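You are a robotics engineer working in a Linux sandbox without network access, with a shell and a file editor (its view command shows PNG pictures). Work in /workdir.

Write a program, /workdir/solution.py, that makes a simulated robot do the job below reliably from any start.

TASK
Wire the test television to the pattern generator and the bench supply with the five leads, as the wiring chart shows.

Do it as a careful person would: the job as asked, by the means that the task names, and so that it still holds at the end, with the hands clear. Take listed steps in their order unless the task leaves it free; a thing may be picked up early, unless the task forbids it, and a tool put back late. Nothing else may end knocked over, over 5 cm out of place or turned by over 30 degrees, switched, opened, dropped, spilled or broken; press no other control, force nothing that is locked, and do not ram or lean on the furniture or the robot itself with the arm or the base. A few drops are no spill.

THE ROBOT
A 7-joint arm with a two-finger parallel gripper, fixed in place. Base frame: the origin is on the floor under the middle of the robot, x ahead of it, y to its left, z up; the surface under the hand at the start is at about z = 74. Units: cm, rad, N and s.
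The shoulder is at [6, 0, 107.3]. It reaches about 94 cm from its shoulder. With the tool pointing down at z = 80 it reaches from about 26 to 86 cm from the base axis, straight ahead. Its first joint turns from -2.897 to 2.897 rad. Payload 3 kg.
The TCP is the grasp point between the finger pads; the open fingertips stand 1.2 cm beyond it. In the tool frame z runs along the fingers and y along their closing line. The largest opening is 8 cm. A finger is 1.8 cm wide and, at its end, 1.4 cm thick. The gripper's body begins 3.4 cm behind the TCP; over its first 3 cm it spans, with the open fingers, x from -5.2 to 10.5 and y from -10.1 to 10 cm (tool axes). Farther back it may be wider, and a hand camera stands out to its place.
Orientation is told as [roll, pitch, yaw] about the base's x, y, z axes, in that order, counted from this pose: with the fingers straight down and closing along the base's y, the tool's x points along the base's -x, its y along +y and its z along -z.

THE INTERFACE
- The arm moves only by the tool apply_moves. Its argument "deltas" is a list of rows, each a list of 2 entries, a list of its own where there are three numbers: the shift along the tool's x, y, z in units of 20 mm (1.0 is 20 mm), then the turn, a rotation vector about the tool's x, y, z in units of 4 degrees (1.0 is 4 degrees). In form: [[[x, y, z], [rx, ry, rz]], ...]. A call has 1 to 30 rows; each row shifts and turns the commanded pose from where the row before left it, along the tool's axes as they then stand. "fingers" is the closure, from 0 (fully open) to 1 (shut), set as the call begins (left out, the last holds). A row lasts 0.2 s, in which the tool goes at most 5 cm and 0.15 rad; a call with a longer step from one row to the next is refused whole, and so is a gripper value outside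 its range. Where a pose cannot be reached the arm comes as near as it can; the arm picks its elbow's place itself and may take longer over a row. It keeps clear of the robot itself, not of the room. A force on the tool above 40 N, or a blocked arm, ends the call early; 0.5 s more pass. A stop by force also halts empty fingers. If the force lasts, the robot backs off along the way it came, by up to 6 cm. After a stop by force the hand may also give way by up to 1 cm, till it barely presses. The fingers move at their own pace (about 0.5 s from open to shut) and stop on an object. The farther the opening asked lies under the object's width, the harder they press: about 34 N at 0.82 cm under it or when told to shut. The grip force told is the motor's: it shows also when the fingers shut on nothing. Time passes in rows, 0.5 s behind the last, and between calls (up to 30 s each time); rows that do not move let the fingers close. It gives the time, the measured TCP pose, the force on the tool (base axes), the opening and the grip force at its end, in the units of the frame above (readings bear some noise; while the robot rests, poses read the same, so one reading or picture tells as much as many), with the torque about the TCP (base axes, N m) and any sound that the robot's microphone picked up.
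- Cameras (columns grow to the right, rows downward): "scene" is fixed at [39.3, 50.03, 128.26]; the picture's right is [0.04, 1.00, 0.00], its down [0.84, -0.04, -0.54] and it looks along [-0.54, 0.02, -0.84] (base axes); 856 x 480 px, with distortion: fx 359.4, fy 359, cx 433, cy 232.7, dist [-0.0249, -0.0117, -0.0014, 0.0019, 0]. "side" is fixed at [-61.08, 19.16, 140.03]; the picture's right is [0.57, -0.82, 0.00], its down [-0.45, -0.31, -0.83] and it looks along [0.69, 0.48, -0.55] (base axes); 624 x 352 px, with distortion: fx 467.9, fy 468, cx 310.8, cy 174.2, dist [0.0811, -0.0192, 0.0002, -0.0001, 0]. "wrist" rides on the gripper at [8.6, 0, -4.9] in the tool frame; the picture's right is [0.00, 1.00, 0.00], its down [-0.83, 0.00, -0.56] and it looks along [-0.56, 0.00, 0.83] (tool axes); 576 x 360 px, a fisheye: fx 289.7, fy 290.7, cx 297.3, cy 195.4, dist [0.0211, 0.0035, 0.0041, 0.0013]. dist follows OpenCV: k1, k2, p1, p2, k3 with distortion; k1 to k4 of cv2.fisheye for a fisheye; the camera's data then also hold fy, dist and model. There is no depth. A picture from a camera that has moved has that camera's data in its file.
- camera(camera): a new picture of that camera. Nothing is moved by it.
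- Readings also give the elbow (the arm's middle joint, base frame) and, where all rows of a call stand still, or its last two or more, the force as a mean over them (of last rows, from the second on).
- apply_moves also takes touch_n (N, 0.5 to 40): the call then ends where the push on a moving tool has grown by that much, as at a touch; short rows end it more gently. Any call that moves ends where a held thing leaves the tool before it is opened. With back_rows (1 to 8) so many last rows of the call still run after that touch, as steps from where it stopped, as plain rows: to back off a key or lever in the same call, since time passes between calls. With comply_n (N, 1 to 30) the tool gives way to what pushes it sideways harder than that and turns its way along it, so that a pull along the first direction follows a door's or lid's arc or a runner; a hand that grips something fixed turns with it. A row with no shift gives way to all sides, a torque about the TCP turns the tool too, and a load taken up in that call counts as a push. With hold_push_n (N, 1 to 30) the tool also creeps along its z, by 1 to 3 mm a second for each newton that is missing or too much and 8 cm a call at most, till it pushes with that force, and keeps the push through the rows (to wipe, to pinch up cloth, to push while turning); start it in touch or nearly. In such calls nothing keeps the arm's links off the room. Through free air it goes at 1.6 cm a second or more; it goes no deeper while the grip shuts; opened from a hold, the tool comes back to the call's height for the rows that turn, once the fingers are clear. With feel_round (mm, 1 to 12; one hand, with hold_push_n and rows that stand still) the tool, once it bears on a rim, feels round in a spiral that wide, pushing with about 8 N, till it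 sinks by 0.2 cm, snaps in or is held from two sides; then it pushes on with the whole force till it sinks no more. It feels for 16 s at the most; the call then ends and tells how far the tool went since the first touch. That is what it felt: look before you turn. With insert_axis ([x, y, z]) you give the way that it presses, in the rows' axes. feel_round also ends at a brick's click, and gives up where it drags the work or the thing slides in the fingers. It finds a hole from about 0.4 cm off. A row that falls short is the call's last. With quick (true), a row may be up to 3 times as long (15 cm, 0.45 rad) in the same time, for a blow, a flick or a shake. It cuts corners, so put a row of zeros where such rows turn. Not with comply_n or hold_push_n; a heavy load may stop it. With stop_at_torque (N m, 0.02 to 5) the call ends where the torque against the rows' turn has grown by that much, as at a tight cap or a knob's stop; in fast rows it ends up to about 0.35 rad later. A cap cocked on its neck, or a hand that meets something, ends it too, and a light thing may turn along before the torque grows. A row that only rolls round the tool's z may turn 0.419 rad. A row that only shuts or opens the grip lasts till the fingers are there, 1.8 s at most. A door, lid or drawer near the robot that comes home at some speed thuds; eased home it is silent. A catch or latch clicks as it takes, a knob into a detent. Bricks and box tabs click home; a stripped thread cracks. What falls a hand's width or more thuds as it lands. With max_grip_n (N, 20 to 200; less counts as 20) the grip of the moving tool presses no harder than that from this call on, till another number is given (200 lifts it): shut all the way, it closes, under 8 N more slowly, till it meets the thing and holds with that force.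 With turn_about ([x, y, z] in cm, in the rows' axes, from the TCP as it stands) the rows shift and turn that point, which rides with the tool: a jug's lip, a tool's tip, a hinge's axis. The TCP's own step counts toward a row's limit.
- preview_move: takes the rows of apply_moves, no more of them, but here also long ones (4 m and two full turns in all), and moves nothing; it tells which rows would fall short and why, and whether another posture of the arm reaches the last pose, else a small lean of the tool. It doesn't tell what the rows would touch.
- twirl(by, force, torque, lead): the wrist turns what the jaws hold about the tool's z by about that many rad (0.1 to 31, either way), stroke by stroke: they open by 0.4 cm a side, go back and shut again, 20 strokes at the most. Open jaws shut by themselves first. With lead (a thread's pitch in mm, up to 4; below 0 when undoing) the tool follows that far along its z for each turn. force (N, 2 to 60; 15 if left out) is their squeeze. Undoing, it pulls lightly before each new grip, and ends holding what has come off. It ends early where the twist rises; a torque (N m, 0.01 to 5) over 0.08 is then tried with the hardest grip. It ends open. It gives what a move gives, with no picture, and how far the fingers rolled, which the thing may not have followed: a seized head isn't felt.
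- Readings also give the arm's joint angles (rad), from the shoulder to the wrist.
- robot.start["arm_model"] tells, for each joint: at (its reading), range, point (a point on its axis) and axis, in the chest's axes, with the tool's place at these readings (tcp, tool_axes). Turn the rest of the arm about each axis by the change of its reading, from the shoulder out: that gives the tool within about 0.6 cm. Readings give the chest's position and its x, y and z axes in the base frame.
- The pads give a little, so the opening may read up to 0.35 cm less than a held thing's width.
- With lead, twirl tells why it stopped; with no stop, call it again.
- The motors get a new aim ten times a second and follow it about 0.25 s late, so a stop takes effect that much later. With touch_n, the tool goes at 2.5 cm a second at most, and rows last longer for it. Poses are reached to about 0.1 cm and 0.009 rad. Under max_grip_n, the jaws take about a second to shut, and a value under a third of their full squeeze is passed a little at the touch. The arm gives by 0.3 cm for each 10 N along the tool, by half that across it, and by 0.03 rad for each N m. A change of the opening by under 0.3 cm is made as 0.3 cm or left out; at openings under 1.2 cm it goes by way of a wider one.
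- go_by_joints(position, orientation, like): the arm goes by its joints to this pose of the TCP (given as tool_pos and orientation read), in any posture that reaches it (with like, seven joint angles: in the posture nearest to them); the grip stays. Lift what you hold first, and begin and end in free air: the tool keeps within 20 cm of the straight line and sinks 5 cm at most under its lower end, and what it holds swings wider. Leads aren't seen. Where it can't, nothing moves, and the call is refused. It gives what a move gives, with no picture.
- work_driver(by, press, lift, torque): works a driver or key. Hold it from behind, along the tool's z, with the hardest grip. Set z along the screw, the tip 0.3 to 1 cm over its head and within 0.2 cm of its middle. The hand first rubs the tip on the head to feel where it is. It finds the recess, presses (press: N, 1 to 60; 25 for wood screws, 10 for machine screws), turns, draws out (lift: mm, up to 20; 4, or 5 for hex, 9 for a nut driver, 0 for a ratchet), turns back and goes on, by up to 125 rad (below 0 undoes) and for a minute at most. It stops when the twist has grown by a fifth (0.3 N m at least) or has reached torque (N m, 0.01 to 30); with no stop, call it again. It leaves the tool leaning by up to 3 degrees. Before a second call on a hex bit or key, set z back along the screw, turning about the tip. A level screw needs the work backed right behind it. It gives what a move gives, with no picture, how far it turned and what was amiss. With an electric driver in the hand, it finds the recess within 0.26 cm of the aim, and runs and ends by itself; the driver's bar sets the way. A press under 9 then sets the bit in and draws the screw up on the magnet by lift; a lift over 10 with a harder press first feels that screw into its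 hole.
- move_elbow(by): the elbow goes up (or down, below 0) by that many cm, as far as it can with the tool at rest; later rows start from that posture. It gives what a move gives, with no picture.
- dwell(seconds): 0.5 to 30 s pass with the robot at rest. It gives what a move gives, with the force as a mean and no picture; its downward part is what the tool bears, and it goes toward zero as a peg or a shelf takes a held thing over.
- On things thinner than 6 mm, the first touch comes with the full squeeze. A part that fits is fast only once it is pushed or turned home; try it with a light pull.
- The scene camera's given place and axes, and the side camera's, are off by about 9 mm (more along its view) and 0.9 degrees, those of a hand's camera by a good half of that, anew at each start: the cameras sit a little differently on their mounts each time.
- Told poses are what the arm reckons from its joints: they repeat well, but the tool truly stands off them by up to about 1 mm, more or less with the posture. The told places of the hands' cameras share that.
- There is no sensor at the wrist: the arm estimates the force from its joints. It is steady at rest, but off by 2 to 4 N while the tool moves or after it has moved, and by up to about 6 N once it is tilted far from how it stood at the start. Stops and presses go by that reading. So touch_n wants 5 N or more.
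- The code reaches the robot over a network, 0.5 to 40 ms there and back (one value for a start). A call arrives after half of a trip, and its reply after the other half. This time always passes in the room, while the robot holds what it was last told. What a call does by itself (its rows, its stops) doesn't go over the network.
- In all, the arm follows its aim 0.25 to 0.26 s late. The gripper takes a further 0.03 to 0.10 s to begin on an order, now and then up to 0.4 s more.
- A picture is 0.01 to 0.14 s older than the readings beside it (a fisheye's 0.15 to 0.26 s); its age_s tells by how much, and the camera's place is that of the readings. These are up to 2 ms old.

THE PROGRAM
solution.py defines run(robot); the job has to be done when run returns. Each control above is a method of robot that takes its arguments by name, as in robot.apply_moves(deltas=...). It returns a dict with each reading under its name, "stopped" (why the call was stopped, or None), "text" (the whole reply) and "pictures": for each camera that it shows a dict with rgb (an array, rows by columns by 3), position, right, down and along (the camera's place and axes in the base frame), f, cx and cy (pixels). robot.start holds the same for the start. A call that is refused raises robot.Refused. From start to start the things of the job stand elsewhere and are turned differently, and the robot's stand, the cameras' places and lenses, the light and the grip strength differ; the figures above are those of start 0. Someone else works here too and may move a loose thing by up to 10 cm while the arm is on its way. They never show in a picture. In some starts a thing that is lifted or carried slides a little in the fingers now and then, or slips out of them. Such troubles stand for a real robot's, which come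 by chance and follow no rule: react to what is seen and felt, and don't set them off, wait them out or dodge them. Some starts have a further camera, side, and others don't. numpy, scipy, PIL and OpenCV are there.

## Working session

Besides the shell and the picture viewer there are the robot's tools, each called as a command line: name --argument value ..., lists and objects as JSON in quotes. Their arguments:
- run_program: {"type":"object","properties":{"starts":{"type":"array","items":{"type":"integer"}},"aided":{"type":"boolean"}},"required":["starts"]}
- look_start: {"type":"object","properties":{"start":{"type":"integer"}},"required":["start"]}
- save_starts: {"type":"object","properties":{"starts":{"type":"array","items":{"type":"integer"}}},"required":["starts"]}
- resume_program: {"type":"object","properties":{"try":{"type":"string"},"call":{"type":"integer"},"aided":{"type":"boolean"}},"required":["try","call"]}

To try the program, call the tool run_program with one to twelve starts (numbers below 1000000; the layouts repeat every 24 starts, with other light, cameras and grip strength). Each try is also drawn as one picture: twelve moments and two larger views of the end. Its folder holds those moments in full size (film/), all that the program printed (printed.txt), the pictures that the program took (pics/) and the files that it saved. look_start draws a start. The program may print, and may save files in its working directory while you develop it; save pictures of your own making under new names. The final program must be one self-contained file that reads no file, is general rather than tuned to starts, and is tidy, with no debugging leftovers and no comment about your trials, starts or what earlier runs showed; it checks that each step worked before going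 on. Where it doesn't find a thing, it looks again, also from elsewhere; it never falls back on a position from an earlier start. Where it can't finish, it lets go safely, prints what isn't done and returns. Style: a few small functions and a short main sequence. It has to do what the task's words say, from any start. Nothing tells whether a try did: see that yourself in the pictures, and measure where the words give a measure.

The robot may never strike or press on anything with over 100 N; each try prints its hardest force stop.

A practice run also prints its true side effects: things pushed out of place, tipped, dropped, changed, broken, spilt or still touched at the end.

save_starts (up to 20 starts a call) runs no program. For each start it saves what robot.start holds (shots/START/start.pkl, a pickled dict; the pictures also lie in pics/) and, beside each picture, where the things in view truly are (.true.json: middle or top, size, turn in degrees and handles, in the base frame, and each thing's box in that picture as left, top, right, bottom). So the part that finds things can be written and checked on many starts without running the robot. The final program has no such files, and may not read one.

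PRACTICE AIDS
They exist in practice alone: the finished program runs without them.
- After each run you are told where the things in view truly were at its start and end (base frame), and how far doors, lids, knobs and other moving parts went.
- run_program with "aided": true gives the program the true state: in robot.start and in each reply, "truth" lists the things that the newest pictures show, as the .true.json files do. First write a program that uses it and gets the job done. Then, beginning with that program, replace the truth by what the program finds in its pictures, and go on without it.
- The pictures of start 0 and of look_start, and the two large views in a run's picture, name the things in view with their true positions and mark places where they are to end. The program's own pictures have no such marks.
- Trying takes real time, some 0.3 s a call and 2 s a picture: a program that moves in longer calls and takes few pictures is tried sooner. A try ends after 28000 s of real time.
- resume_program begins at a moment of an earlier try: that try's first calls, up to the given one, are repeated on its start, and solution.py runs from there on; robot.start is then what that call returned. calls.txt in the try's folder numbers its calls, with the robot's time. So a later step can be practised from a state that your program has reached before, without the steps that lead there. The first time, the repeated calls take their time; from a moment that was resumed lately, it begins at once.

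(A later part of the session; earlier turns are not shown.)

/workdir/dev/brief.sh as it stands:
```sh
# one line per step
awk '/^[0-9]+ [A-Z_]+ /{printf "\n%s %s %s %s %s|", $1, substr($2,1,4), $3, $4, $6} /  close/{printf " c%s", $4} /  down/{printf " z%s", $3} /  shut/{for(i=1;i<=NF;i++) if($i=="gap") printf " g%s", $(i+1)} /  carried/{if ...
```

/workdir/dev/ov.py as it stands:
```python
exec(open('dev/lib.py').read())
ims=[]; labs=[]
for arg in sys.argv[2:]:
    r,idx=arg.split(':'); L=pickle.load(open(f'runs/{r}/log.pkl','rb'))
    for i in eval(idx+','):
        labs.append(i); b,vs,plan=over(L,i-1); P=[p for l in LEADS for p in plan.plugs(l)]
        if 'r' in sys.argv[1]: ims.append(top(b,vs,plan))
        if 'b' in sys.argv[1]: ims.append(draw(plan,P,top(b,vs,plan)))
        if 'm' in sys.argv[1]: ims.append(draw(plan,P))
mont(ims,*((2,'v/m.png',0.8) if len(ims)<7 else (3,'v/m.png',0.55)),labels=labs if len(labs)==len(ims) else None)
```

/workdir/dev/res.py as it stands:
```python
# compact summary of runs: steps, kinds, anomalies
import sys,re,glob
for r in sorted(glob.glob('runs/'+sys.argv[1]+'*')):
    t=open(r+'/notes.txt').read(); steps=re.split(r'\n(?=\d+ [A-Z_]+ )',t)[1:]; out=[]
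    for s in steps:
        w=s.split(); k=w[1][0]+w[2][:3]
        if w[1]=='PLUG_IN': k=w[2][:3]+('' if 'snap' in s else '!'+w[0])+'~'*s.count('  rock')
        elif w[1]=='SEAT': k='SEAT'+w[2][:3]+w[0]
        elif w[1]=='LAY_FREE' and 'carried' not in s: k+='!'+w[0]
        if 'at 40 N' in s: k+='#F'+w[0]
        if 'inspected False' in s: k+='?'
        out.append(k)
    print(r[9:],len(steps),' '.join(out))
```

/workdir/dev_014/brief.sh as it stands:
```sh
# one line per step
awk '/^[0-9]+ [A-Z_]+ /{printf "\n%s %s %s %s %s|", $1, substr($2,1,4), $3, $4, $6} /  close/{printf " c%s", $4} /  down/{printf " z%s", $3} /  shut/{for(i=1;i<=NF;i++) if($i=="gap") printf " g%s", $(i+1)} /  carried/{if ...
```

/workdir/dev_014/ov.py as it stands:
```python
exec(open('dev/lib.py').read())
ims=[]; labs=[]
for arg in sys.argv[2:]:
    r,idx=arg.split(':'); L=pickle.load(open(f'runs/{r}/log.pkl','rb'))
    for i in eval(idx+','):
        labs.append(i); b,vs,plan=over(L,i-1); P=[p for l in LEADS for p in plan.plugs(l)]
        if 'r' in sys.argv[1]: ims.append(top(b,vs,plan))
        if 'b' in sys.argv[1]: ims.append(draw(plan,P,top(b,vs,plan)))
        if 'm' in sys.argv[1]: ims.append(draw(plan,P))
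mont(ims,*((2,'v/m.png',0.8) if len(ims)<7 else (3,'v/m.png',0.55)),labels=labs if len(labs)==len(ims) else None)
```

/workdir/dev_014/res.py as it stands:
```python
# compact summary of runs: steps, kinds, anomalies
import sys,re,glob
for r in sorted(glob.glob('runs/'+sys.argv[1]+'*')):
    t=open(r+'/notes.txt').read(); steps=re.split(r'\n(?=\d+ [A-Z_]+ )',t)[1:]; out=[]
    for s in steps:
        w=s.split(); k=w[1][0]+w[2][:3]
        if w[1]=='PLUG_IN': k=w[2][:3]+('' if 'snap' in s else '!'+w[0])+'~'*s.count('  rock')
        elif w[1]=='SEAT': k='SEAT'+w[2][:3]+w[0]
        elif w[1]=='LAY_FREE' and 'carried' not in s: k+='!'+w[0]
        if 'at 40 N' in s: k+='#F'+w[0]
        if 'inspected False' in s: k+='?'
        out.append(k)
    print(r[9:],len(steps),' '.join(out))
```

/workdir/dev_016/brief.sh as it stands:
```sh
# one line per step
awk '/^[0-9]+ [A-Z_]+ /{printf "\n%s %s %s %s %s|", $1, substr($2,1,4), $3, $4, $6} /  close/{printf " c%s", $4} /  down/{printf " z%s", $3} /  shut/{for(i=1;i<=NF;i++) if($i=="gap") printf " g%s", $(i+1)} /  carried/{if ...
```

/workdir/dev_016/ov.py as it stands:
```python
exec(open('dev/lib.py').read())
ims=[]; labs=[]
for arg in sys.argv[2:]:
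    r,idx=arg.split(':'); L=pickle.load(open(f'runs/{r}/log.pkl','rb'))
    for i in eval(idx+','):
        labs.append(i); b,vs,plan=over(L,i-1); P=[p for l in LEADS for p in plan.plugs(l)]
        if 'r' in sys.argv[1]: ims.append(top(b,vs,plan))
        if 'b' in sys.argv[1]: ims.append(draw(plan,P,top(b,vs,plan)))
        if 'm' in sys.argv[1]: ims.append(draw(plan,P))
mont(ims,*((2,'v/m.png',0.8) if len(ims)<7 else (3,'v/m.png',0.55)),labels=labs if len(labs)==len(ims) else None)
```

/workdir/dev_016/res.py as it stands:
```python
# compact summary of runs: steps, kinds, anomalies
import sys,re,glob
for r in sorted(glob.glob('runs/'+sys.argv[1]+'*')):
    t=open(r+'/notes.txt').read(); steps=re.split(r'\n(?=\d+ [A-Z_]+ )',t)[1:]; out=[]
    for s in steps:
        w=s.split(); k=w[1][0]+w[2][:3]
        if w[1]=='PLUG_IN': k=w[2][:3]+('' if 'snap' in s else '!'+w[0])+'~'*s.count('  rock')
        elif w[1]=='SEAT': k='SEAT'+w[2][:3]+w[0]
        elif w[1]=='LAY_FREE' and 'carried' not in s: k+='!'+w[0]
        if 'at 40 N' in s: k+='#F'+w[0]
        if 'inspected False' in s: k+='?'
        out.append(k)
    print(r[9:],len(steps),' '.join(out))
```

run_program --starts '[84,85,86,87,88,89,90,91,92,93,94,95]'

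```text
start 84: the program ran to its end; ended at 567 s after 353 calls; force stops 0; side effects: none; picture: runs/022_start84/film.png
truly, at the start (base frame, cm): blue power lead middle [58.6, -4.7, 74.3]; blue power plug middle [56.0, 20.7, 74.6], turned 6.0 degrees; blue power plug middle [61.5, -30.0, 74.6], turned -174.0 degrees; black digital lead middle [67.7, -2.7, 74.3]; black digital plug middle [66.9, 22.7, 74.6], turned 2.0 degrees; black digital plug middle [68.5, -28.2, 74.6], turned -178.0 degrees; yellow video lead middle [50.5, -1.2, 74.3]; yellow video plug middle [49.5, 24.3, 74.6], turned 14.0 degrees; yellow video plug middle [51.6, -26.7, 74.6], turned -169.0 degrees; white audio lead middle [65.6, -16.7, 74.3]; white audio plug middle [64.0, 8.9, 74.6], turned 4.0 degrees; white audio plug middle [67.4, -42.3, 74.6], turned -176.0 degrees; red audio lead middle [49.8, -3.6, 74.4]; red audio plug middle [46.1, 21.3, 74.6], turned -2.0 degrees; red audio plug middle [55.7, -28.4, 74.6], turned -170.0 degrees; white spacer middle [54.7, 28.1, 74.6], turned 90.0 degrees
truly, at the end (base frame, cm): blue power lead middle [60.9, -1.1, 76.1]; blue power plug middle [71.7, 14.4, 78.5], turned -89.0 degrees; blue power plug middle [71.7, -16.4, 78.5], turned -90.0 degrees; black digital lead middle [61.1, -7.7, 76.0]; black digital plug middle [71.6, 7.0, 78.5], turned -90.0 degrees; black digital plug middle [71.6, -23.8, 78.6], turned -90.0 degrees; yellow video lead middle [59.9, -13.6, 76.2]; yellow video plug middle [71.9, -0.5, 78.5], turned -90.0 degrees; yellow video plug middle [71.9, -27.5, 78.5], turned -90.0 degrees; white audio lead middle [59.9, -17.9, 76.1]; white audio plug middle [71.9, -4.2, 78.5], turned 90.0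 degrees; white audio plug middle [71.9, -31.1, 78.5], turned 89.0 degrees; red audio lead middle [60.1, -20.6, 76.2]; red audio plug middle [71.9, -7.9, 78.5], turned -90.0 degrees; red audio plug middle [71.8, -34.9, 78.5], turned -90.0 degrees
steps 17

start 85: the program ran to its end; ended at 709 s after 412 calls; force stops 0; side effects: none; picture: runs/022_start85/film.png
truly, at the start (base frame, cm): blue power lead middle [50.3, 41.7, 74.3]; blue power plug middle [31.9, 59.4, 74.6], turned 46.0 degrees; blue power plug middle [68.7, 24.2, 74.6], turned -134.0 degrees; black digital lead middle [52.9, 47.0, 74.3]; black digital plug middle [33.7, 63.7, 74.6], turned 49.0 degrees; black digital plug middle [72.1, 30.3, 74.6], turned -131.0 degrees; yellow video lead middle [37.3, 39.9, 74.3]; yellow video plug middle [17.4, 56.2, 74.6], turned 51.0 degrees; yellow video plug middle [57.0, 23.5, 74.6], turned -131.0 degrees; white audio lead middle [63.1, 45.0, 74.3]; white audio plug middle [44.5, 62.7, 74.6], turned 47.0 degrees; white audio plug middle [81.9, 27.4, 74.6], turned -133.0 degrees; red audio lead middle [45.4, 37.5, 74.3]; red audio plug middle [28.0, 56.4, 74.6], turned 43.0 degrees; red audio plug middle [63.0, 18.7, 74.6], turned -138.0 degrees; white spacer middle [18.8, 65.6, 74.6], turned 135.0 degrees
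truly, at the end (base frame, cm): blue power lead middle [43.8, 49.6, 76.2]; blue power plug middle [40.5, 67.9, 78.5], turned -45.0 degrees; blue power plug middle [62.3, 46.2, 78.5], turned -45.0 degrees; black digital lead middle [49.2, 43.6, 76.2]; black digital plug middle [45.8, 62.6, 78.5], turned -45.0 degrees; black digital plug middle [67.5, 40.9, 78.5], turned -44.0 degrees; yellow video lead middle [52.4, 39.6, 75.8]; yellow video plug middle [51.2, 57.5, 78.5], turned -45.0 degrees; yellow video plug middle [70.3, 38.5, 78.5], turned -44.0 degrees; white audio lead middle [54.7, 38.7, 75.8]; white audio plug middle [53.8, 54.9, 78.5], turned -45.0 degrees; white audio plug middle [72.9, 35.8, 78.5], turned -45.0 degrees; red audio lead middle [57.2, 35.0, 76.1]; red audio plug middle [56.4, 52.3, 78.5], turned -45.0 degrees; red audio plug middle [75.5, 33.2, 78.5], turned -45.0 degrees
steps 21

start 86: the program ran to its end; ended at 649 s after 388 calls; force stops 0; side effects: none; picture: runs/022_start86/film.png
truly, at the start (base frame, cm): blue power lead middle [60.5, -7.4, 74.3]; blue power plug middle [59.5, 18.1, 74.6], turned 3.0 degrees; blue power plug middle [61.8, -32.8, 74.6], turned -177.0 degrees; black digital lead middle [67.5, -8.8, 74.3]; black digital plug middle [66.7, 16.6, 74.6], turned 2.0 degrees; black digital plug middle [68.3, -34.3, 74.6], turned -178.0 degrees; yellow video lead middle [52.0, -3.7, 74.3]; yellow video plug middle [50.1, 21.9, 74.6], turned 4.0 degrees; yellow video plug middle [53.8, -29.3, 74.6], turned -176.0 degrees; white audio lead middle [64.2, -18.2, 74.3]; white audio plug middle [64.3, 7.5, 74.6], turned 0.0 degrees; white audio plug middle [64.3, -43.9, 74.6], turned -180.0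 degrees; red audio lead middle [51.1, -13.0, 74.3]; red audio plug middle [48.8, 12.6, 74.6], turned 5.0 degrees; red audio plug middle [53.7, -38.5, 74.6], turned -175.0 degrees; white spacer middle [54.7, 23.1, 74.6], turned 90.0 degrees
truly, at the end (base frame, cm): blue power lead middle [61.3, -7.4, 75.9]; blue power plug middle [71.7, 9.4, 78.4], turned -89.0 degrees; blue power plug middle [71.7, -21.4, 78.5], turned -89.0 degrees; black digital lead middle [61.1, -13.6, 76.2]; black digital plug middle [71.6, 1.9, 78.5], turned -90.0 degrees; black digital plug middle [71.6, -28.8, 78.5], turned -90.0 degrees; yellow video lead middle [60.1, -18.1, 76.1]; yellow video plug middle [71.9, -5.5, 78.5], turned -90.0 degrees; yellow video plug middle [71.9, -32.5, 78.5], turned -90.0 degrees; white audio lead middle [60.5, -21.3, 75.9]; white audio plug middle [71.9, -9.2, 78.5], turned -90.0 degrees; white audio plug middle [71.9, -36.2, 78.5], turned -90.0 degrees; red audio lead middle [61.4, -23.2, 76.4]; red audio plug middle [71.9, -12.9, 78.5], turned -90.0 degrees; red audio plug middle [71.9, -39.9, 78.5], turned -90.0 degrees
steps 19

start 87: the program ran to its end; ended at 1419 s after 838 calls; force stops 0; side effects: none; picture: runs/022_start87/film.png
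truly, at the start (base frame, cm): blue power lead middle [58.4, -11.7, 74.3]; blue power plug middle [58.1, 13.8, 74.6], turned 1.0 degrees; blue power plug middle [59.0, -37.1, 74.6], turned -179.0 degrees; black digital lead middle [67.7, -17.6, 74.3]; black digital plug middle [68.1, 7.9, 74.6], turned -1.0 degrees; black digital plug middle [67.3, -43.0, 74.6], turned 179.0 degrees; yellow video lead middle [48.0, -12.1, 74.3]; yellow video plug middle [45.4, 13.5, 74.6], turned 6.0 degrees; yellow video plug middle [50.5, -37.6, 74.6], turned -174.0 degrees; white audio lead middle [63.4, -17.0, 74.3]; white audio plug middle [63.3, 8.7, 74.6], turned 0.0 degrees; white audio plug middle [63.7, -42.7, 74.6], turned -180.0 degrees; red audio lead middle [55.1, -20.0, 74.3]; red audio plug middle [56.6, 5.6, 74.6], turned -3.0 degrees; red audio plug middle [53.8, -45.7, 74.6], turned 177.0 degrees; white spacer middle [54.7, 23.1, 74.6], turned 90.0 degrees
truly, at the end (base frame, cm): blue power lead middle [58.7, -19.9, 75.4]; blue power plug middle [58.2, 0.4, 74.7], turned -16.0 degrees; blue power plug middle [71.7, -21.4, 78.5], turned -90.0 degrees; black digital lead middle [60.9, -14.4, 76.6]; black digital plug middle [71.6, 1.9, 78.5], turned -90.0 degrees; black digital plug middle [71.6, -28.8, 78.5], turned -90.0 degrees; yellow video lead middle [60.2, -17.7, 76.2]; yellow video plug middle [71.9, -5.5, 78.5], turned -90.0 degrees; yellow video plug middle [71.9, -32.5, 78.5], turned -90.0 degrees; white audio lead middle [60.2, -23.4, 76.0]; white audio plug middle [71.9, -9.2, 78.5], turned -90.0 degrees; white audio plug middle [71.9, -36.2, 78.5], turned -90.0 degrees; red audio lead middle [57.7, -23.3, 75.5]; red audio plug middle [55.9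, 1.3, 74.6], turned -5.0 degrees; red audio plug middle [71.9, -39.9, 78.5], turned -90.0 degrees
Not done: the blue lead is not plugged into the supply.
Not done: the red lead is not plugged into the generator.
steps 60

start 88: the program ran to its end; ended at 748 s after 435 calls; force stops 0; side effects: none; picture: runs/022_start88/film.png
truly, at the start (base frame, cm): blue power lead middle [59.9, -8.6, 74.3]; blue power plug middle [59.7, 16.9, 74.6], turned 1.0 degrees; blue power plug middle [60.4, -34.0, 74.6], turned -179.0 degrees; black digital lead middle [66.5, -5.0, 74.3]; black digital plug middle [66.2, 20.5, 74.6], turned 1.0 degrees; black digital plug middle [66.9, -30.4, 74.6], turned -179.0 degrees; yellow video lead middle [48.3, -5.9, 74.3]; yellow video plug middle [47.4, 19.8, 74.6], turned 2.0 degrees; yellow video plug middle [49.2, -31.5, 74.6], turned -178.0 degrees; white audio lead middle [70.4, -20.9, 74.3]; white audio plug middle [70.0, 4.8, 74.6], turned 1.0 degrees; white audio plug middle [71.1, -46.6, 74.6], turned -179.0 degrees; red audio lead middle [54.7, -11.9, 74.3]; red audio plug middle [54.0, 13.8, 74.6], turned 2.0 degrees; red audio plug middle [55.6, -37.6, 74.6], turned -178.0 degrees; white spacer middle [54.7, 28.1, 74.6], turned 90.0 degrees
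truly, at the end (base frame, cm): blue power lead middle [61.0, -1.4, 76.0]; blue power plug middle [71.6, 14.3, 78.5], turned -90.0 degrees; blue power plug middle [71.7, -16.4, 78.5], turned -90.0 degrees; black digital lead middle [61.2, -7.8, 76.0]; black digital plug middle [71.6, 6.9, 78.6], turned -90.0 degrees; black digital plug middle [71.6, -23.8, 78.5], turned -91.0 degrees; yellow video lead middle [60.0, -14.8, 76.0]; yellow video plug middle [71.9, -0.5, 78.5], turned -90.0 degrees; yellow video plug middle [71.9, -27.5, 78.5], turned -90.0 degrees; white audio lead middle [60.7, -16.9, 75.7]; white audio plug middle [71.9, -4.2, 78.5], turned -90.0 degrees; white audio plug middle [71.9, -31.2, 78.5], turned -90.0 degrees; red audio lead middle [60.5, -20.2, 76.1]; red audio plug middle [71.9, -7.9, 78.5], turned -90.0 degrees; red audio plug middle [71.9, -34.9, 78.5], turned -90.0 degrees
steps 23

start 89: the program ran to its end; ended at 625 s after 382 calls; force stops 0; side effects: none; picture: runs/022_start89/film.png
truly, at the start (base frame, cm): blue power lead middle [60.6, -7.9, 74.3]; blue power plug middle [60.3, 17.5, 74.6], turned 1.0 degrees; blue power plug middle [61.1, -33.4, 74.6], turned -179.0 degrees; black digital lead middle [68.3, -14.1, 74.3]; black digital plug middle [69.0, 11.3, 74.6], turned -1.0 degrees; black digital plug middle [67.6, -39.5, 74.6], turned 179.0 degrees; yellow video lead middle [50.9, -13.7, 74.3]; yellow video plug middle [52.8, 11.9, 74.6], turned -4.0 degrees; yellow video plug middle [49.0, -39.3, 74.6], turned 176.0 degrees; white audio lead middle [70.1, -24.6, 74.3]; white audio plug middle [69.9, 1.1, 74.6], turned 2.0 degrees; white audio plug middle [70.5, -50.3, 74.6], turned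 -179.0 degrees; red audio lead middle [56.1, -18.1, 74.3]; red audio plug middle [57.3, 7.6, 74.6], turned -2.0 degrees; red audio plug middle [55.2, -43.7, 74.6], turned 178.0 degrees
truly, at the end (base frame, cm): blue power lead middle [61.1, -7.4, 76.0]; blue power plug middle [71.7, 9.4, 78.5], turned -89.0 degrees; blue power plug middle [71.7, -21.4, 78.5], turned -90.0 degrees; black digital lead middle [61.2, -15.2, 76.2]; black digital plug middle [71.6, 1.9, 78.6], turned -89.0 degrees; black digital plug middle [71.6, -28.8, 78.5], turned -89.0 degrees; yellow video lead middle [60.5, -20.0, 76.3]; yellow video plug middle [71.9, -5.5, 78.5], turned -90.0 degrees; yellow video plug middle [71.9, -32.5, 78.5], turned -90.0 degrees; white audio lead middle [62.1, -20.3, 75.9]; white audio plug middle [71.9, -9.2, 78.5], turned 90.0 degrees; white audio plug middle [71.9, -36.2, 78.5], turned 90.0 degrees; red audio lead middle [60.9, -24.0, 76.0]; red audio plug middle [71.9, -12.9, 78.5], turned -90.0 degrees; red audio plug middle [71.9, -39.9, 78.5], turned -90.0 degrees
steps 18

start 90: the program ran to its end; ended at 635 s after 391 calls; force stops 0; side effects: none; picture: runs/022_start90/film.png
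truly, at the start (base frame, cm): blue power lead middle [61.1, -16.0, 74.3]; blue power plug middle [61.8, 9.4, 74.6], turned -1.0 degrees; blue power plug middle [60.6, -41.5, 74.6], turned 179.0 degrees; black digital lead middle [67.0, -12.9, 74.3]; black digital plug middle [66.8, 12.6, 74.6], turned 1.0 degrees; black digital plug middle [67.3, -38.3, 74.6], turned -179.0 degrees; yellow video lead middle [51.1, -15.6, 74.3]; yellow video plug middle [50.9, 9.9, 74.7], turned 0.0 degrees; yellow video plug middle [48.8, -40.6, 74.7], turned -173.0 degrees; white audio lead middle [64.2, -23.2, 74.3]; white audio plug middle [64.3, 2.5, 74.6], turned 0.0 degrees; white audio plug middle [64.3, -48.9, 74.6], turned -180.0 degrees; red audio lead middle [50.2, -20.1, 74.4]; red audio plug middle [42.4, 4.2, 74.6], turned 15.0 degrees; red audio plug middle [56.2, -44.9, 74.6], turned -171.0 degrees
truly, at the end (base frame, cm): blue power lead middle [61.3, -11.7, 76.0]; blue power plug middle [71.7, 4.4, 78.5], turned -90.0 degrees; blue power plug middle [71.7, -26.4, 78.5], turned -90.0 degrees; black digital lead middle [61.5, -18.5, 75.9]; black digital plug middle [71.6, -3.1, 78.5], turned -90.0 degrees; black digital plug middle [71.7, -33.8, 78.5], turned -90.0 degrees; yellow video lead middle [60.5, -23.0, 76.1]; yellow video plug middle [71.9, -10.5, 78.5], turned -90.0 degrees; yellow video plug middle [71.9, -37.5, 78.5], turned -90.0 degrees; white audio lead middle [61.8, -25.0, 75.8]; white audio plug middle [71.9, -14.2, 78.5], turned -90.0 degrees; white audio plug middle [71.9, -41.2, 78.5], turned -90.0 degrees; red audio lead middle [60.2, -30.6, 75.9]; red audio plug middle [71.9, -17.9, 78.5], turned -90.0 degrees; red audio plug middle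 [71.9, -44.9, 78.5], turned -90.0 degrees
steps 19

start 91: the program ran to its end; ended at 2203 s after 1142 calls; force stops 1, the hardest at 40 N; side effects: none; picture: runs/022_start91/film.png
truly, at the start (base frame, cm): blue power lead middle [52.2, 40.3, 74.3]; blue power plug middle [33.5, 57.7, 74.6], turned 47.0 degrees; blue power plug middle [71.0, 23.2, 74.6], turned -133.0 degrees; black digital lead middle [58.3, 44.4, 74.3]; black digital plug middle [41.2, 63.2, 74.6], turned 42.0 degrees; black digital plug middle [75.4, 25.5, 74.6], turned -138.0 degrees; yellow video lead middle [45.7, 29.1, 74.3]; yellow video plug middle [25.5, 45.0, 74.6], turned 52.0 degrees; yellow video plug middle [65.9, 13.2, 74.6], turned -128.0 degrees; white audio lead middle [65.7, 32.7, 74.3]; white audio plug middle [48.6, 51.9, 74.6], turned 42.0 degrees; white audio plug middle [83.0, 13.7, 74.6], turned -138.0 degrees; red audio lead middle [52.7, 33.1, 74.3]; red audio plug middle [33.4, 50.1, 74.6], turned 49.0 degrees; red audio plug middle [72.2, 16.4, 74.6], turned -131.0 degrees
truly, at the end (base frame, cm): blue power lead middle [53.1, 41.3, 76.1]; blue power plug middle [47.6, 60.8, 78.5], turned -45.0 degrees; blue power plug middle [69.3, 39.1, 78.5], turned -46.0 degrees; black digital lead middle [53.0, 33.8, 75.3]; black digital plug middle [32.4, 32.2, 75.2], turned 80.0 degrees; black digital plug middle [74.5, 33.8, 78.5], turned -46.0 degrees; yellow video lead middle [59.6, 32.2, 76.0]; yellow video plug middle [58.3, 50.5, 78.5], turned -45.0 degrees; yellow video plug middle [77.4, 31.4, 78.5], turned -45.0 degrees; white audio lead middle [61.8, 31.7, 76.1]; white audio plug middle [60.9, 47.9, 78.5], turned -45.0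 degrees; white audio plug middle [80.0, 28.8, 78.5], turned -45.0 degrees; red audio lead middle [64.1, 28.8, 75.9]; red audio plug middle [63.5, 45.3, 78.5], turned -45.0 degrees; red audio plug middle [82.6, 26.2, 78.5], turned -45.0 degrees
Not done: the black lead is not plugged into the generator.
steps 60

start 92: the program ran to its end; ended at 546 s after 344 calls; force stops 0; side effects: none; picture: runs/022_start92/film.png
truly, at the start (base frame, cm): blue power lead middle [61.6, -0.5, 74.3]; blue power plug middle [62.5, 25.0, 74.6], turned -2.0 degrees; blue power plug middle [61.0, -25.9, 74.6], turned 178.0 degrees; black digital lead middle [68.3, -2.7, 74.3]; black digital plug middle [67.8, 22.8, 74.6], turned 1.0 degrees; black digital plug middle [68.8, -28.1, 74.6], turned -179.0 degrees; yellow video lead middle [47.9, 6.1, 74.3]; yellow video plug middle [45.2, 31.6, 74.6], turned 6.0 degrees; yellow video plug middle [50.5, -19.5, 74.6], turned -174.0 degrees; white audio lead middle [64.2, -8.2, 74.3]; white audio plug middle [64.3, 17.5, 74.6], turned 0.0 degrees; white audio plug middle [64.3, -33.9, 74.6], turned 180.0 degrees; red audio lead middle [51.8, -3.3, 74.3]; red audio plug middle [48.2, 22.2, 74.6], turned 8.0 degrees; red audio plug middle [55.7, -28.7, 74.6], turned -172.0 degrees; white spacer middle [54.7, 33.1, 74.6], turned 90.0 degrees
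truly, at the end (base frame, cm): blue power lead middle [61.2, 2.2, 76.5]; blue power plug middle [71.7, 19.3, 78.6], turned -90.0 degrees; blue power plug middle [71.7, -11.4, 78.5], turned -90.0 degrees; black digital lead middle [60.9, -4.2, 76.2]; black digital plug middle [71.6, 11.9, 78.5], turned -89.0 degrees; black digital plug middle [71.6, -18.7, 78.5], turned -92.0 degrees; yellow video lead middle [60.9, -7.4, 76.3]; yellow video plug middle [71.9, 4.5, 78.5], turned -90.0 degrees; yellow video plug middle [71.9, -22.5, 78.5], turned -90.0 degrees; white audio lead middle [60.9, -10.7, 75.9]; white audio plug middle [71.9, 0.8, 78.5], turned -90.0 degrees; white audio plug middle [71.9, -26.2, 78.5], turned -90.0 degrees; red audio lead middle [60.5, -15.1, 76.0]; red audio plug middle [71.9, -2.9, 78.5], turned -90.0 degrees; red audio plug middle [71.9, -29.9, 78.5], turned -90.0 degrees
steps 16

start 93: the program ran to its end; ended at 639 s after 391 calls; force stops 0; side effects: none; picture: runs/022_start93/film.png
truly, at the start (base frame, cm): blue power lead middle [56.1, 36.3, 74.3]; blue power plug middle [38.6, 54.8, 74.6], turned 44.0 degrees; blue power plug middle [73.8, 18.0, 74.6], turned -136.0 degrees; black digital lead middle [53.7, 50.0, 74.3]; black digital plug middle [34.6, 66.7, 74.6], turned 47.0 degrees; black digital plug middle [73.2, 33.5, 74.7], turned -134.0 degrees; yellow video lead middle [41.3, 36.9, 74.3]; yellow video plug middle [23.9, 55.8, 74.6], turned 43.0 degrees; yellow video plug middle [58.7, 18.0, 74.6], turned -137.0 degrees; white audio lead middle [66.9, 37.9, 74.3]; white audio plug middle [49.8, 57.0, 74.6], turned 42.0 degrees; white audio plug middle [84.2, 18.8, 74.6], turned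 -138.0 degrees; red audio lead middle [46.1, 40.0, 74.3]; red audio plug middle [27.8, 58.0, 74.6], turned 46.0 degrees; red audio plug middle [64.6, 22.2, 74.6], turned -134.0 degrees
truly, at the end (base frame, cm): blue power lead middle [48.6, 45.3, 75.9]; blue power plug middle [44.1, 64.3, 78.5], turned -45.0 degrees; blue power plug middle [65.8, 42.6, 78.6], turned -45.0 degrees; black digital lead middle [52.7, 40.8, 76.2]; black digital plug middle [49.3, 59.0, 78.5], turned -44.0 degrees; black digital plug middle [71.0, 37.4, 78.5], turned -45.0 degrees; yellow video lead middle [55.6, 36.6, 76.0]; yellow video plug middle [54.7, 54.0, 78.5], turned -45.0 degrees; yellow video plug middle [73.8, 34.9, 78.5], turned -45.0 degrees; white audio lead middle [58.2, 34.5, 75.7]; white audio plug middle [57.3, 51.4, 78.5], turned -45.0 degrees; white audio plug middle [76.4, 32.3, 78.5], turned -45.0 degrees; red audio lead middle [60.4, 32.0, 76.0]; red audio plug middle [60.0, 48.8, 78.5], turned -45.0 degrees; red audio plug middle [79.1, 29.7, 78.5], turned -45.0 degrees
steps 20

start 94: the program ran to its end; ended at 1278 s after 701 calls; force stops 1, the hardest at 51 N; side effects: none; picture: runs/022_start94/film.png
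truly, at the start (base frame, cm): blue power lead middle [59.6, -5.5, 74.4]; blue power plug middle [57.8, 19.6, 74.6], turned 1.0 degrees; blue power plug middle [68.5, -27.6, 75.3], turned -132.0 degrees; black digital lead middle [67.0, -6.5, 74.3]; black digital plug middle [65.0, 18.9, 74.6], turned 5.0 degrees; black digital plug middle [69.1, -31.9, 74.7], turned -176.0 degrees; yellow video lead middle [48.0, -8.0, 74.3]; yellow video plug middle [46.1, 17.7, 74.6], turned 4.0 degrees; yellow video plug middle [49.9, -33.6, 74.6], turned -176.0 degrees; white audio lead middle [65.8, -18.9, 74.3]; white audio plug middle [63.4, 6.7, 74.6], turned 5.0 degrees; white audio plug middle [68.3, -44.5, 74.6], turned -175.0 degrees; red audio lead middle [58.1, -15.3, 74.4]; red audio plug middle [56.2, 9.9, 74.6], turned -2.0 degrees; red audio plug middle [59.5, -40.6, 74.6], turned -177.0 degrees; white spacer middle [54.7, 28.1, 74.6], turned 90.0 degrees
truly, at the end (base frame, cm): blue power lead middle [62.1, -3.6, 76.7]; blue power plug middle [71.6, 14.3, 78.5], turned -88.0 degrees; blue power plug middle [71.6, -16.4, 78.4], turned -129.0 degrees; black digital lead middle [60.9, -8.3, 76.0]; black digital plug middle [71.6, 6.9, 78.5], turned -90.0 degrees; black digital plug middle [71.6, -23.7, 78.4], turned -91.0 degrees; yellow video lead middle [61.9, -13.1, 76.7]; yellow video plug middle [71.9, -0.5, 78.5], turned -90.0 degrees; yellow video plug middle [71.9, -27.5, 78.5], turned -90.0 degrees; white audio lead middle [61.3, -15.7, 75.8]; white audio plug middle [71.9, -4.2, 78.5], turned -90.0 degrees; white audio plug middle [71.9, -31.2, 78.5], turned -90.0 degrees; red audio lead middle [62.1, -18.3, 76.5]; red audio plug middle [71.9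, -7.9, 78.5], turned -90.0 degrees; red audio plug middle [71.9, -34.9, 78.5], turned -90.0 degrees
steps 39

start 95: the program ran to its end; ended at 876 s after 469 calls; force stops 1, the hardest at 43 N; side effects: none; picture: runs/022_start95/film.png
truly, at the start (base frame, cm): blue power lead middle [52.5, 40.4, 74.3]; blue power plug middle [35.1, 59.0, 74.6], turned 43.0 degrees; blue power plug middle [70.1, 22.0, 74.6], turned -137.0 degrees; black digital lead middle [63.6, 41.3, 74.3]; black digital plug middle [44.0, 57.6, 74.6], turned 50.0 degrees; black digital plug middle [83.1, 25.0, 74.6], turned -130.0 degrees; yellow video lead middle [46.9, 31.8, 74.3]; yellow video plug middle [33.3, 53.7, 74.6], turned 31.0 degrees; yellow video plug middle [60.3, 9.9, 74.6], turned -147.0 degrees; white audio lead middle [64.6, 33.7, 74.3]; white audio plug middle [45.5, 51.0, 74.6], turned 48.0 degrees; white audio plug middle [83.8, 16.7, 74.6], turned -132.0 degrees; red audio lead middle [46.0, 29.9, 74.4]; red audio plug middle [28.0, 48.1, 74.6], turned 44.0 degrees; red audio plug middle [64.6, 12.2, 74.6], turned -136.0 degrees; white spacer middle [25.9, 58.5, 74.6], turned 135.0 degrees
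truly, at the end (base frame, cm): blue power lead middle [52.6, 41.1, 76.5]; blue power plug middle [47.6, 60.8, 78.5], turned -46.0 degrees; blue power plug middle [69.3, 39.1, 78.5], turned -45.0 degrees; black digital lead middle [56.9, 36.3, 76.2]; black digital plug middle [52.9, 55.5, 78.5], turned -44.0 degrees; black digital plug middle [74.6, 33.8, 78.5], turned -43.0 degrees; yellow video lead middle [60.0, 32.4, 76.2]; yellow video plug middle [58.3, 50.5, 78.5], turned -45.0 degrees; yellow video plug middle [77.4, 31.4, 78.5], turned -45.0 degrees; white audio lead middle [61.9, 31.3, 75.9]; white audio plug middle [60.9, 47.9, 78.5], turned 134.0 degrees; white audio plug middle [80.0, 28.8, 78.5], turned 135.0 degrees; red audio lead middle [64.3, 27.8, 76.0]; red audio plug middle [63.5, 45.3, 78.5], turned -45.0 degrees; red audio plug middle [82.6, 26.2, 78.5], turned -45.0 degrees
steps 20
```

```bash
cd /workdir; python dev/res.py 022
```

```text
start84 17 Rbla Rwhi Rwhi Lblu Rbla blu whi red yel bla blu Lyel Lred bla whi red yel
start85 21 Rbla Lred Rwhi Lblu Rbla Lred Lbla Lyel Rwhi Rwhi red bla blu whi red yel yel Lbla whi blu bla
start86 19 Rwhi Rbla Lblu Lred Lbla Rwhi Lwhi Rbla whi blu red bla yel Lyel blu bla whi yel red
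start87 60 Lblu Lred Rwhi Lwhi Rbla Rbla blu bla Rbla yel whi yel red Lbla whi!55 Lbla whi!63 Lwhi whi Lbla blu!80 red!83 red!86 blu!89 bla Lred!96 Lblu!99 red!102 blu!105 Lred!108 Lblu!111 blu!114 red!117 red!120 blu!123 blu!126 red!129 red!132 Lred!135 blu!137 Lblu!140 red!143 blu!146 red!149 blu!152 red!155 blu!158 red!161 red!164 blu!167 blu!170 Lred!173 red!175 blu!178 red!181 red!184 blu!187 red!190 blu!193 Lblu!196
start88 23 Rbla Rbla Rwhi Lwhi Lblu Rbla Rbla Lred Lred Rwhi blu red yel Rwhi Rwhi whi Lbla blu bla whi red yel bla
start89 18 Rbla Rbla Rwhi Rwhi bla blu yel whi Lblu Lred Lbla Lwhi whi red yel red blu bla
start90 19 Rwhi Rbla Lblu Rbla red yel bla whi Lred Lblu Rbla blu blu yel Lred bla!59 whi red bla
start91 60 Rwhi Rbla#F13 Lblu Rbla Lred Lwhi Lblu Rbla blu red yel bla whi yel red Lbla whi blu bla!72 bla!75 bla!78 Lbla bla!88~~~ bla!92~~~ bla!96~~~ bla!100~~ bla!104 bla!107 Lbla bla!113 bla!116 bla!119 bla!122 bla!125 bla!128 bla!131 bla!134 bla!137 Lbla bla!143 bla!146 bla!149 bla!152 bla!155 bla!159 bla!164 bla!167 Lbla bla!173 bla!176 bla!179 bla!182 bla!185 bla!190 bla!193 bla!196 bla!199 bla!202 bla!205 bla!208
start92 16 Lblu Rbla Lblu Rbla blu yel red Lwhi yel Rbla bla whi red whi bla blu
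start93 20 Rbla Rwhi Rbla Rwhi red Lwhi Lbla whi yel blu bla bla!45~ Lyel Lwhi blu!55 Lyel blu yel red whi
start94 39 Rbla Rwhi Rbla yel Lblu red Lwhi blu Rblu Lyel Lred Lbla whi bla Lyel Lwhi blu!60~~~ bla whi red yel blu? Lblu!88 Rblu SEATblu99 SEATblu99? Ryel Ryel Ryel Ryel Ryel Ryel Ryel Ryel Ryel Lyel!119 Lyel!121 Ryel yel
start95 20 Rwhi Rbla Rbla red yel bla Lblu Lwhi blu red whi yel Lbla blu whi!58? blu!65~~~ whi~~~ bla blu SEATblu87?
```

```bash
cd /workdir; sh dev/brief.sh runs/022_start87 | cut -c1-90 | sed -n '15,30p'; sed -n '/^80 PLUG/,/^86 PLUG/p' runs/022_start87/notes.txt | cut -c1-130;  python dev/ov.py b 022_start87:55,80,86,196
```

```text
52 LAY_ black (19.7+12.3j) (-0.3+0j)| c0.97 z1.6 g2.0
55 PLUG white (13.1+12.7j) 0j| c0.94 z2.59
58 LAY_ black (14.5+23.4j) (-0.3+0j)| c0.96 z1.62 g2.0
63 PLUG white (13.2+12.6j) 0j| c0.95 z2.67
68 LAY_ white (13.2+12.7j) 0j| c0.95 z2.04 g1.12
73 PLUG white (6.7+26.3j) (-0.3-0j)| c0.95 z1.69 g1.15 SNAP (0.06-0.04j)
77 LAY_ black (14+29.6j) (-0.3-0j)| c0.95 z1.42 g2.0
80 PLUG blue (9.6+15.2j) (-0.8+0j)| c0.98 z2.4
83 PLUG red (10.4+17.3j) (-0+0.6j)| c0.99 z2.67
86 PLUG red (10.4+17.3j) 0.6j| c0.98 z2.65
89 PLUG blue (9.6+15.1j) (-0.8-0j)| c0.98 z2.46
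92 PLUG black (11.4+31.1j) (-0.3-0j)| c0.97 z1.6 g2.0 SNAP (0.09+0.09j)
96 LAY_ red (10.4+17.5j) 0.6j| c0.99 z2.62
99 LAY_ blue (9.6+15.2j) (-0.8+0j)| c0.98 z2.4
102 PLUG red (10.4+17.4j) 0.6j| c0.99 z2.6
105 PLUG blue (9.6+15.2j) (-0.8-0j)| c0.98 z2.39
80 PLUG_IN blue (9.6+15.2j) grip (-0.8+0j) 1.77 0.17 3.55
  close (0.12-0.18j) -0.37 0.98
  down (8.7+15.3j) 2.4 F [0 0 0] gap 3.55 row 6: F changed by as much as was aske
  elbow [-2.271, -0.401, 2.162, 1.663, 0.279, 1.637, -0.169] None [-0.03 -0.09 -0.02 -0.   -0.    0.  ]
  elbow [-2.855, -1.108, 1.62, 1.223, 0.796, 1.887, -1.023] None [-0.04  0.02  0.04  0.    0.   -0.  ]
t 681.5 blu(10,15)0.99 bla(11,31)0.97 red(10,17)0.98 
  options plug-red10:26.2 lay_-red10:30.0 plug-blu10:31.0 lay_-blu10:31.7 plug-bla11:34.6 lay_-bla11:44.5
83 PLUG_IN red (10.4+17.3j) grip (-0+0.6j) 1.77 0.17 3.36
  close (0.06-0.09j) -0.58 0.99
  down (10.5+18j) 2.67 F [3 0 2] gap 3.38 row 7: F changed by as much as was aske
  elbow [-2.155, -0.51, 1.983, 1.644, 0.384, 1.679, -0.248] None [ 0.01 -0.05 -0.02 -0.    0.    0.  ]
  elbow [-2.859, -1.105, 1.625, 1.216, 0.791, 1.897, -1.016] None [-0.03  0.03  0.04 -0.    0.   -0.  ]
t 704.0 blu(10,15)0.99 bla(11,31)0.98 red(10,17)0.99 
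  options plug-red10:26.1 plug-blu10:26.8 lay_-red10:27.4 lay_-blu10:27.4 plug-bla11:34.6 lay_-bla11:44.6
86 PLUG_IN red (10.4+17.3j) grip 0.6j 1.77 0.17 3.36
```

View /workdir/v/m.png

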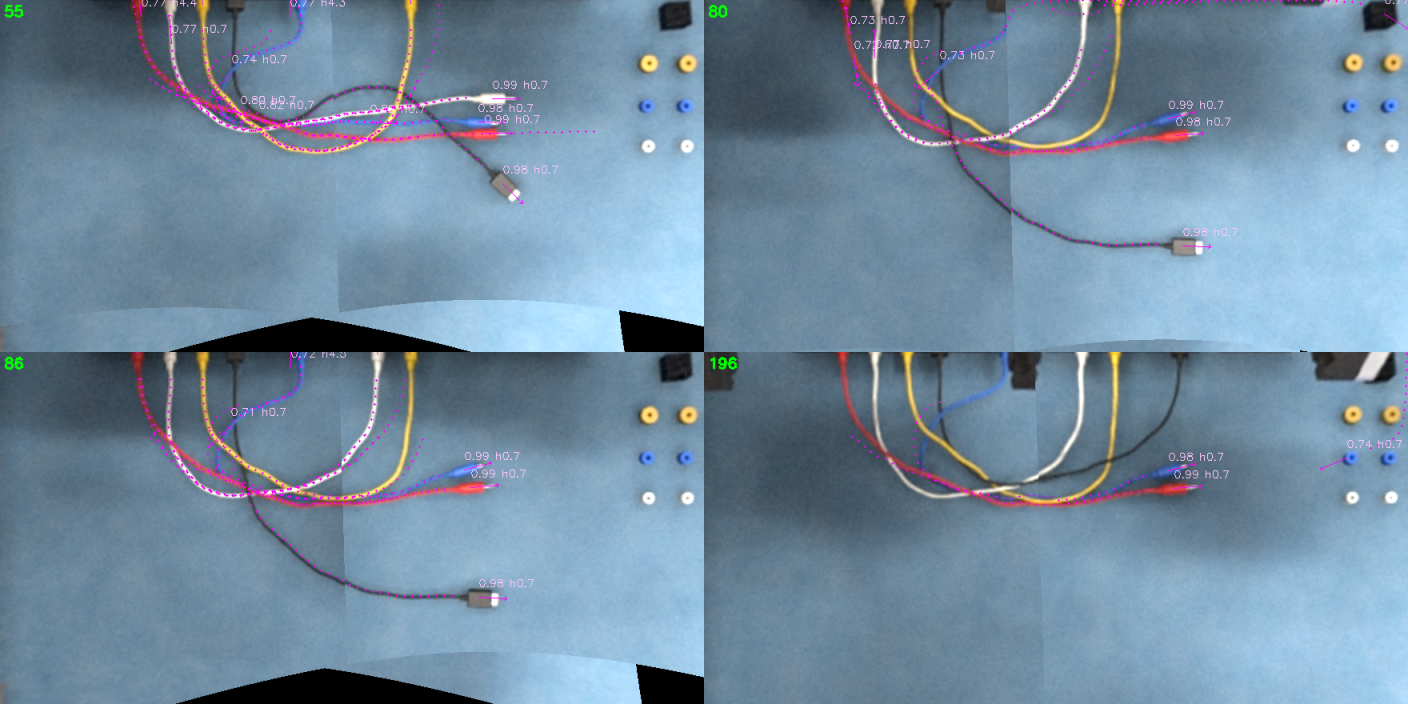

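```bash
cd /workdir; for r in runs/016* runs/017* runs/022*; do grep elbow $r/notes.txt | tr -d '[],' | awk -v r=$r '{a=$4<0?-$4:$4; if(a>m)m=a; n++} END{if(m>0.9) printf "%s n=%d max=%.1f; ", substr(r,6), n, m}'; done; echo; sh dev/brief.sh runs/022_start91 | cut -c1-130 | sed -n '3p;20,31p;60,61p'; grep -A3 "^13 RAKE" runs/022_start91/notes.txt | cut -c1-150;  python dev/ov.py b 022_start91:72,88,104,208
```

```text
022_start87 n=26 max=2.7; 
13 RAKE black (24.8+4.8j) (-4.2-1.3j)| z1.54
72 PLUG black (2.8+18j) (-0.3+0j)| c0.89 z1.72 g1.24
75 PLUG black (3+18.7j) (-0.3+1.7j)| c0.87 z1.59 g1.24
78 PLUG black (0.9+19.6j) 1.2j| c0.88 z1.65 g1.24
83 LAY_ black (-1.1+19.2j) (-0.3+0j)| c0.89 z1.34 g1.24
88 PLUG black (17+22.2j) (-0.8+0j)| c0.95 z1.43 g2.05 (-0.03+0.5j) (0.01+0.47j) R0.08 (-0.09+0.64j) (-0.09+0.56j) R-0.08 (-0.12+0.
92 PLUG black (14.6+24.1j) (-0.3-0.6j)| c0.92 z1.53 g2.05 (0.13+0.68j) (0.14+0.66j) R0.08 (-0.02+0.8j) R-0.08 (-0.01+0.59j) (-0+0.
96 PLUG black (13.4+26.2j) 0j| c0.94 z1.41 g2.05 (-0.04+0.36j) (-0.04+0.28j) R0.08 (0.07+0.43j) (0.08+0.38j) R-0.08 (0.08+0.25j) (
100 PLUG black (17.1+24.1j) (-0-2.3j)| c0.91 z1.67 g2.07 (-0.09+0.17j) (-0.06+0.12j) R0.08 (0.11+0.36j) (0.09-0.27j) R-0.08 (-0.59
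104 PLUG black (16.3+23.9j) (-0.8+2.9j)| c0.79 z1.56 g2.39
107 PLUG black (12.6+29j) (-0.3-1.7j)| c0.96 z1.53 g1.26
110 LAY_ black (13.3+28.6j) (-0.3-0j)| c0.95 z1.53 g1.26
113 PLUG black (14.8+25.9j) (-0.3+0.6j)| c0.97 z1.5 g1.26
205 PLUG black (11+31j) (-0.3+1.2j)| c0.92 z1.51 g1.24
208 PLUG black (9.3+32.7j) (-0.3-1.7j)| c0.93 z1.59 g1.24
13 RAKE black (24.8+4.8j) grip (-4.2-1.3j) 1.5 0.35 4.69
  down (20.6+3.7j) 1.54 F [-1 -1  0] gap 0.0 row 4: F passed its limit at 40 N (the 
  raked (20.6+8.3j) 1.53 F [ 2  0 -2] gap 0.0 
t 73.3 blu(-25,12)0.99 blu(26,14)0.99 bla(-26,7)0.98 bla(25,10)0.99 yel(-28,23)0.99 yel(23,29)0.99 whi(11,11)0.98 whi(-40,12)0.98 red(-30,16)0.99 red(
```

View /workdir/v/m.png

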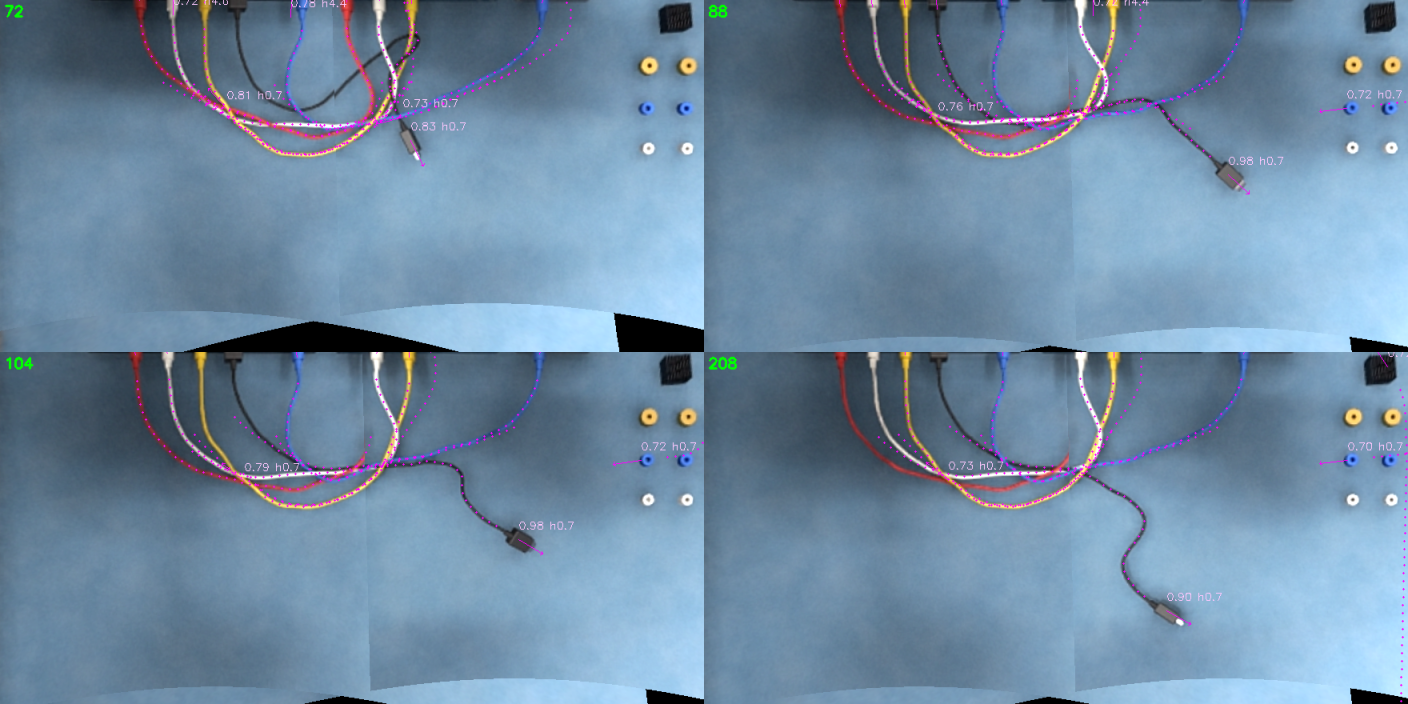

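```bash
cd /workdir && sh dev/brief.sh runs/022_start91 | cut -c1-90 | sed -n '10,19p'; I=$(grep -E "^[0-9]+ [A-Z_]+ " runs/022_start91/notes.txt | awk 'NR>=16&&NR<=19{printf "%s,",$1}' | sed 's/,$//'); python dev/ov.py r 022_start91:$I; grep -A8 "LAY_FREE black" runs/022_start91/notes.txt | head -8 | grep -v "^t\|options" | cut -c1-100
```

```text
31 PLUG blue (-41.6+13.4j) (-0.3+0j)| c0.96 z1.51 g1.19 SNAP 0.22j
35 PLUG red (16.6+19.1j) (-0.3-0j)| c0.98 z1.64 g1.19 SNAP (-0.01-0.12j)
39 PLUG yellow (22.8+28.7j) (-0.3-0j)| c0.99 z1.79 g1.17 SNAP (-0.03-0.06j)
43 PLUG black (-25.7+10.8j) (-0.3+0j)| c0.85 z1.61 g2.02 SNAP (0.02-0.01j)
47 PLUG white (-37.5+25.1j) (-0.3-0j)| c0.98 z1.7 g1.15 SNAP (0.02-0.23j)
51 PLUG yellow (-29.2+22.5j) (-0.3-0j)| c0.98 z1.56 g1.17 SNAP (0.01+0.13j)
55 PLUG red (-34.8+17.6j) (-0.3+0j)| c0.98 z1.74 g1.15 SNAP (0.04+0.05j)
61 LAY_ black (24.9+9.9j) (-0.3+0.6j)| c0.97 z1.71 g2.03
64 PLUG white (11.4+11j) (-0.3-0j)| c0.93 z1.67 g1.15 SNAP (0.01-0.12j)
68 PLUG blue (9.6+22.7j) (-0.3+0j)| c0.98 z1.64 g1.15 SNAP -0.22j
61 LAY_FREE black (24.9+9.9j) grip (-0.3+0.6j) 1.62 0.17 4.16
  close (-0.23-0.21j) 0.7 0.97
  down (24.6+10.6j) 1.71 F [ 0 -1  0] gap 4.18 
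  shut (24.6+10.6j) 1.72 F [ 0 -1  0] gap 2.03 
  target (9.4+17.3j) 33.68
  carried (9.4+17.4j) 8.6 F [0 1 0] gap 2.03 
```

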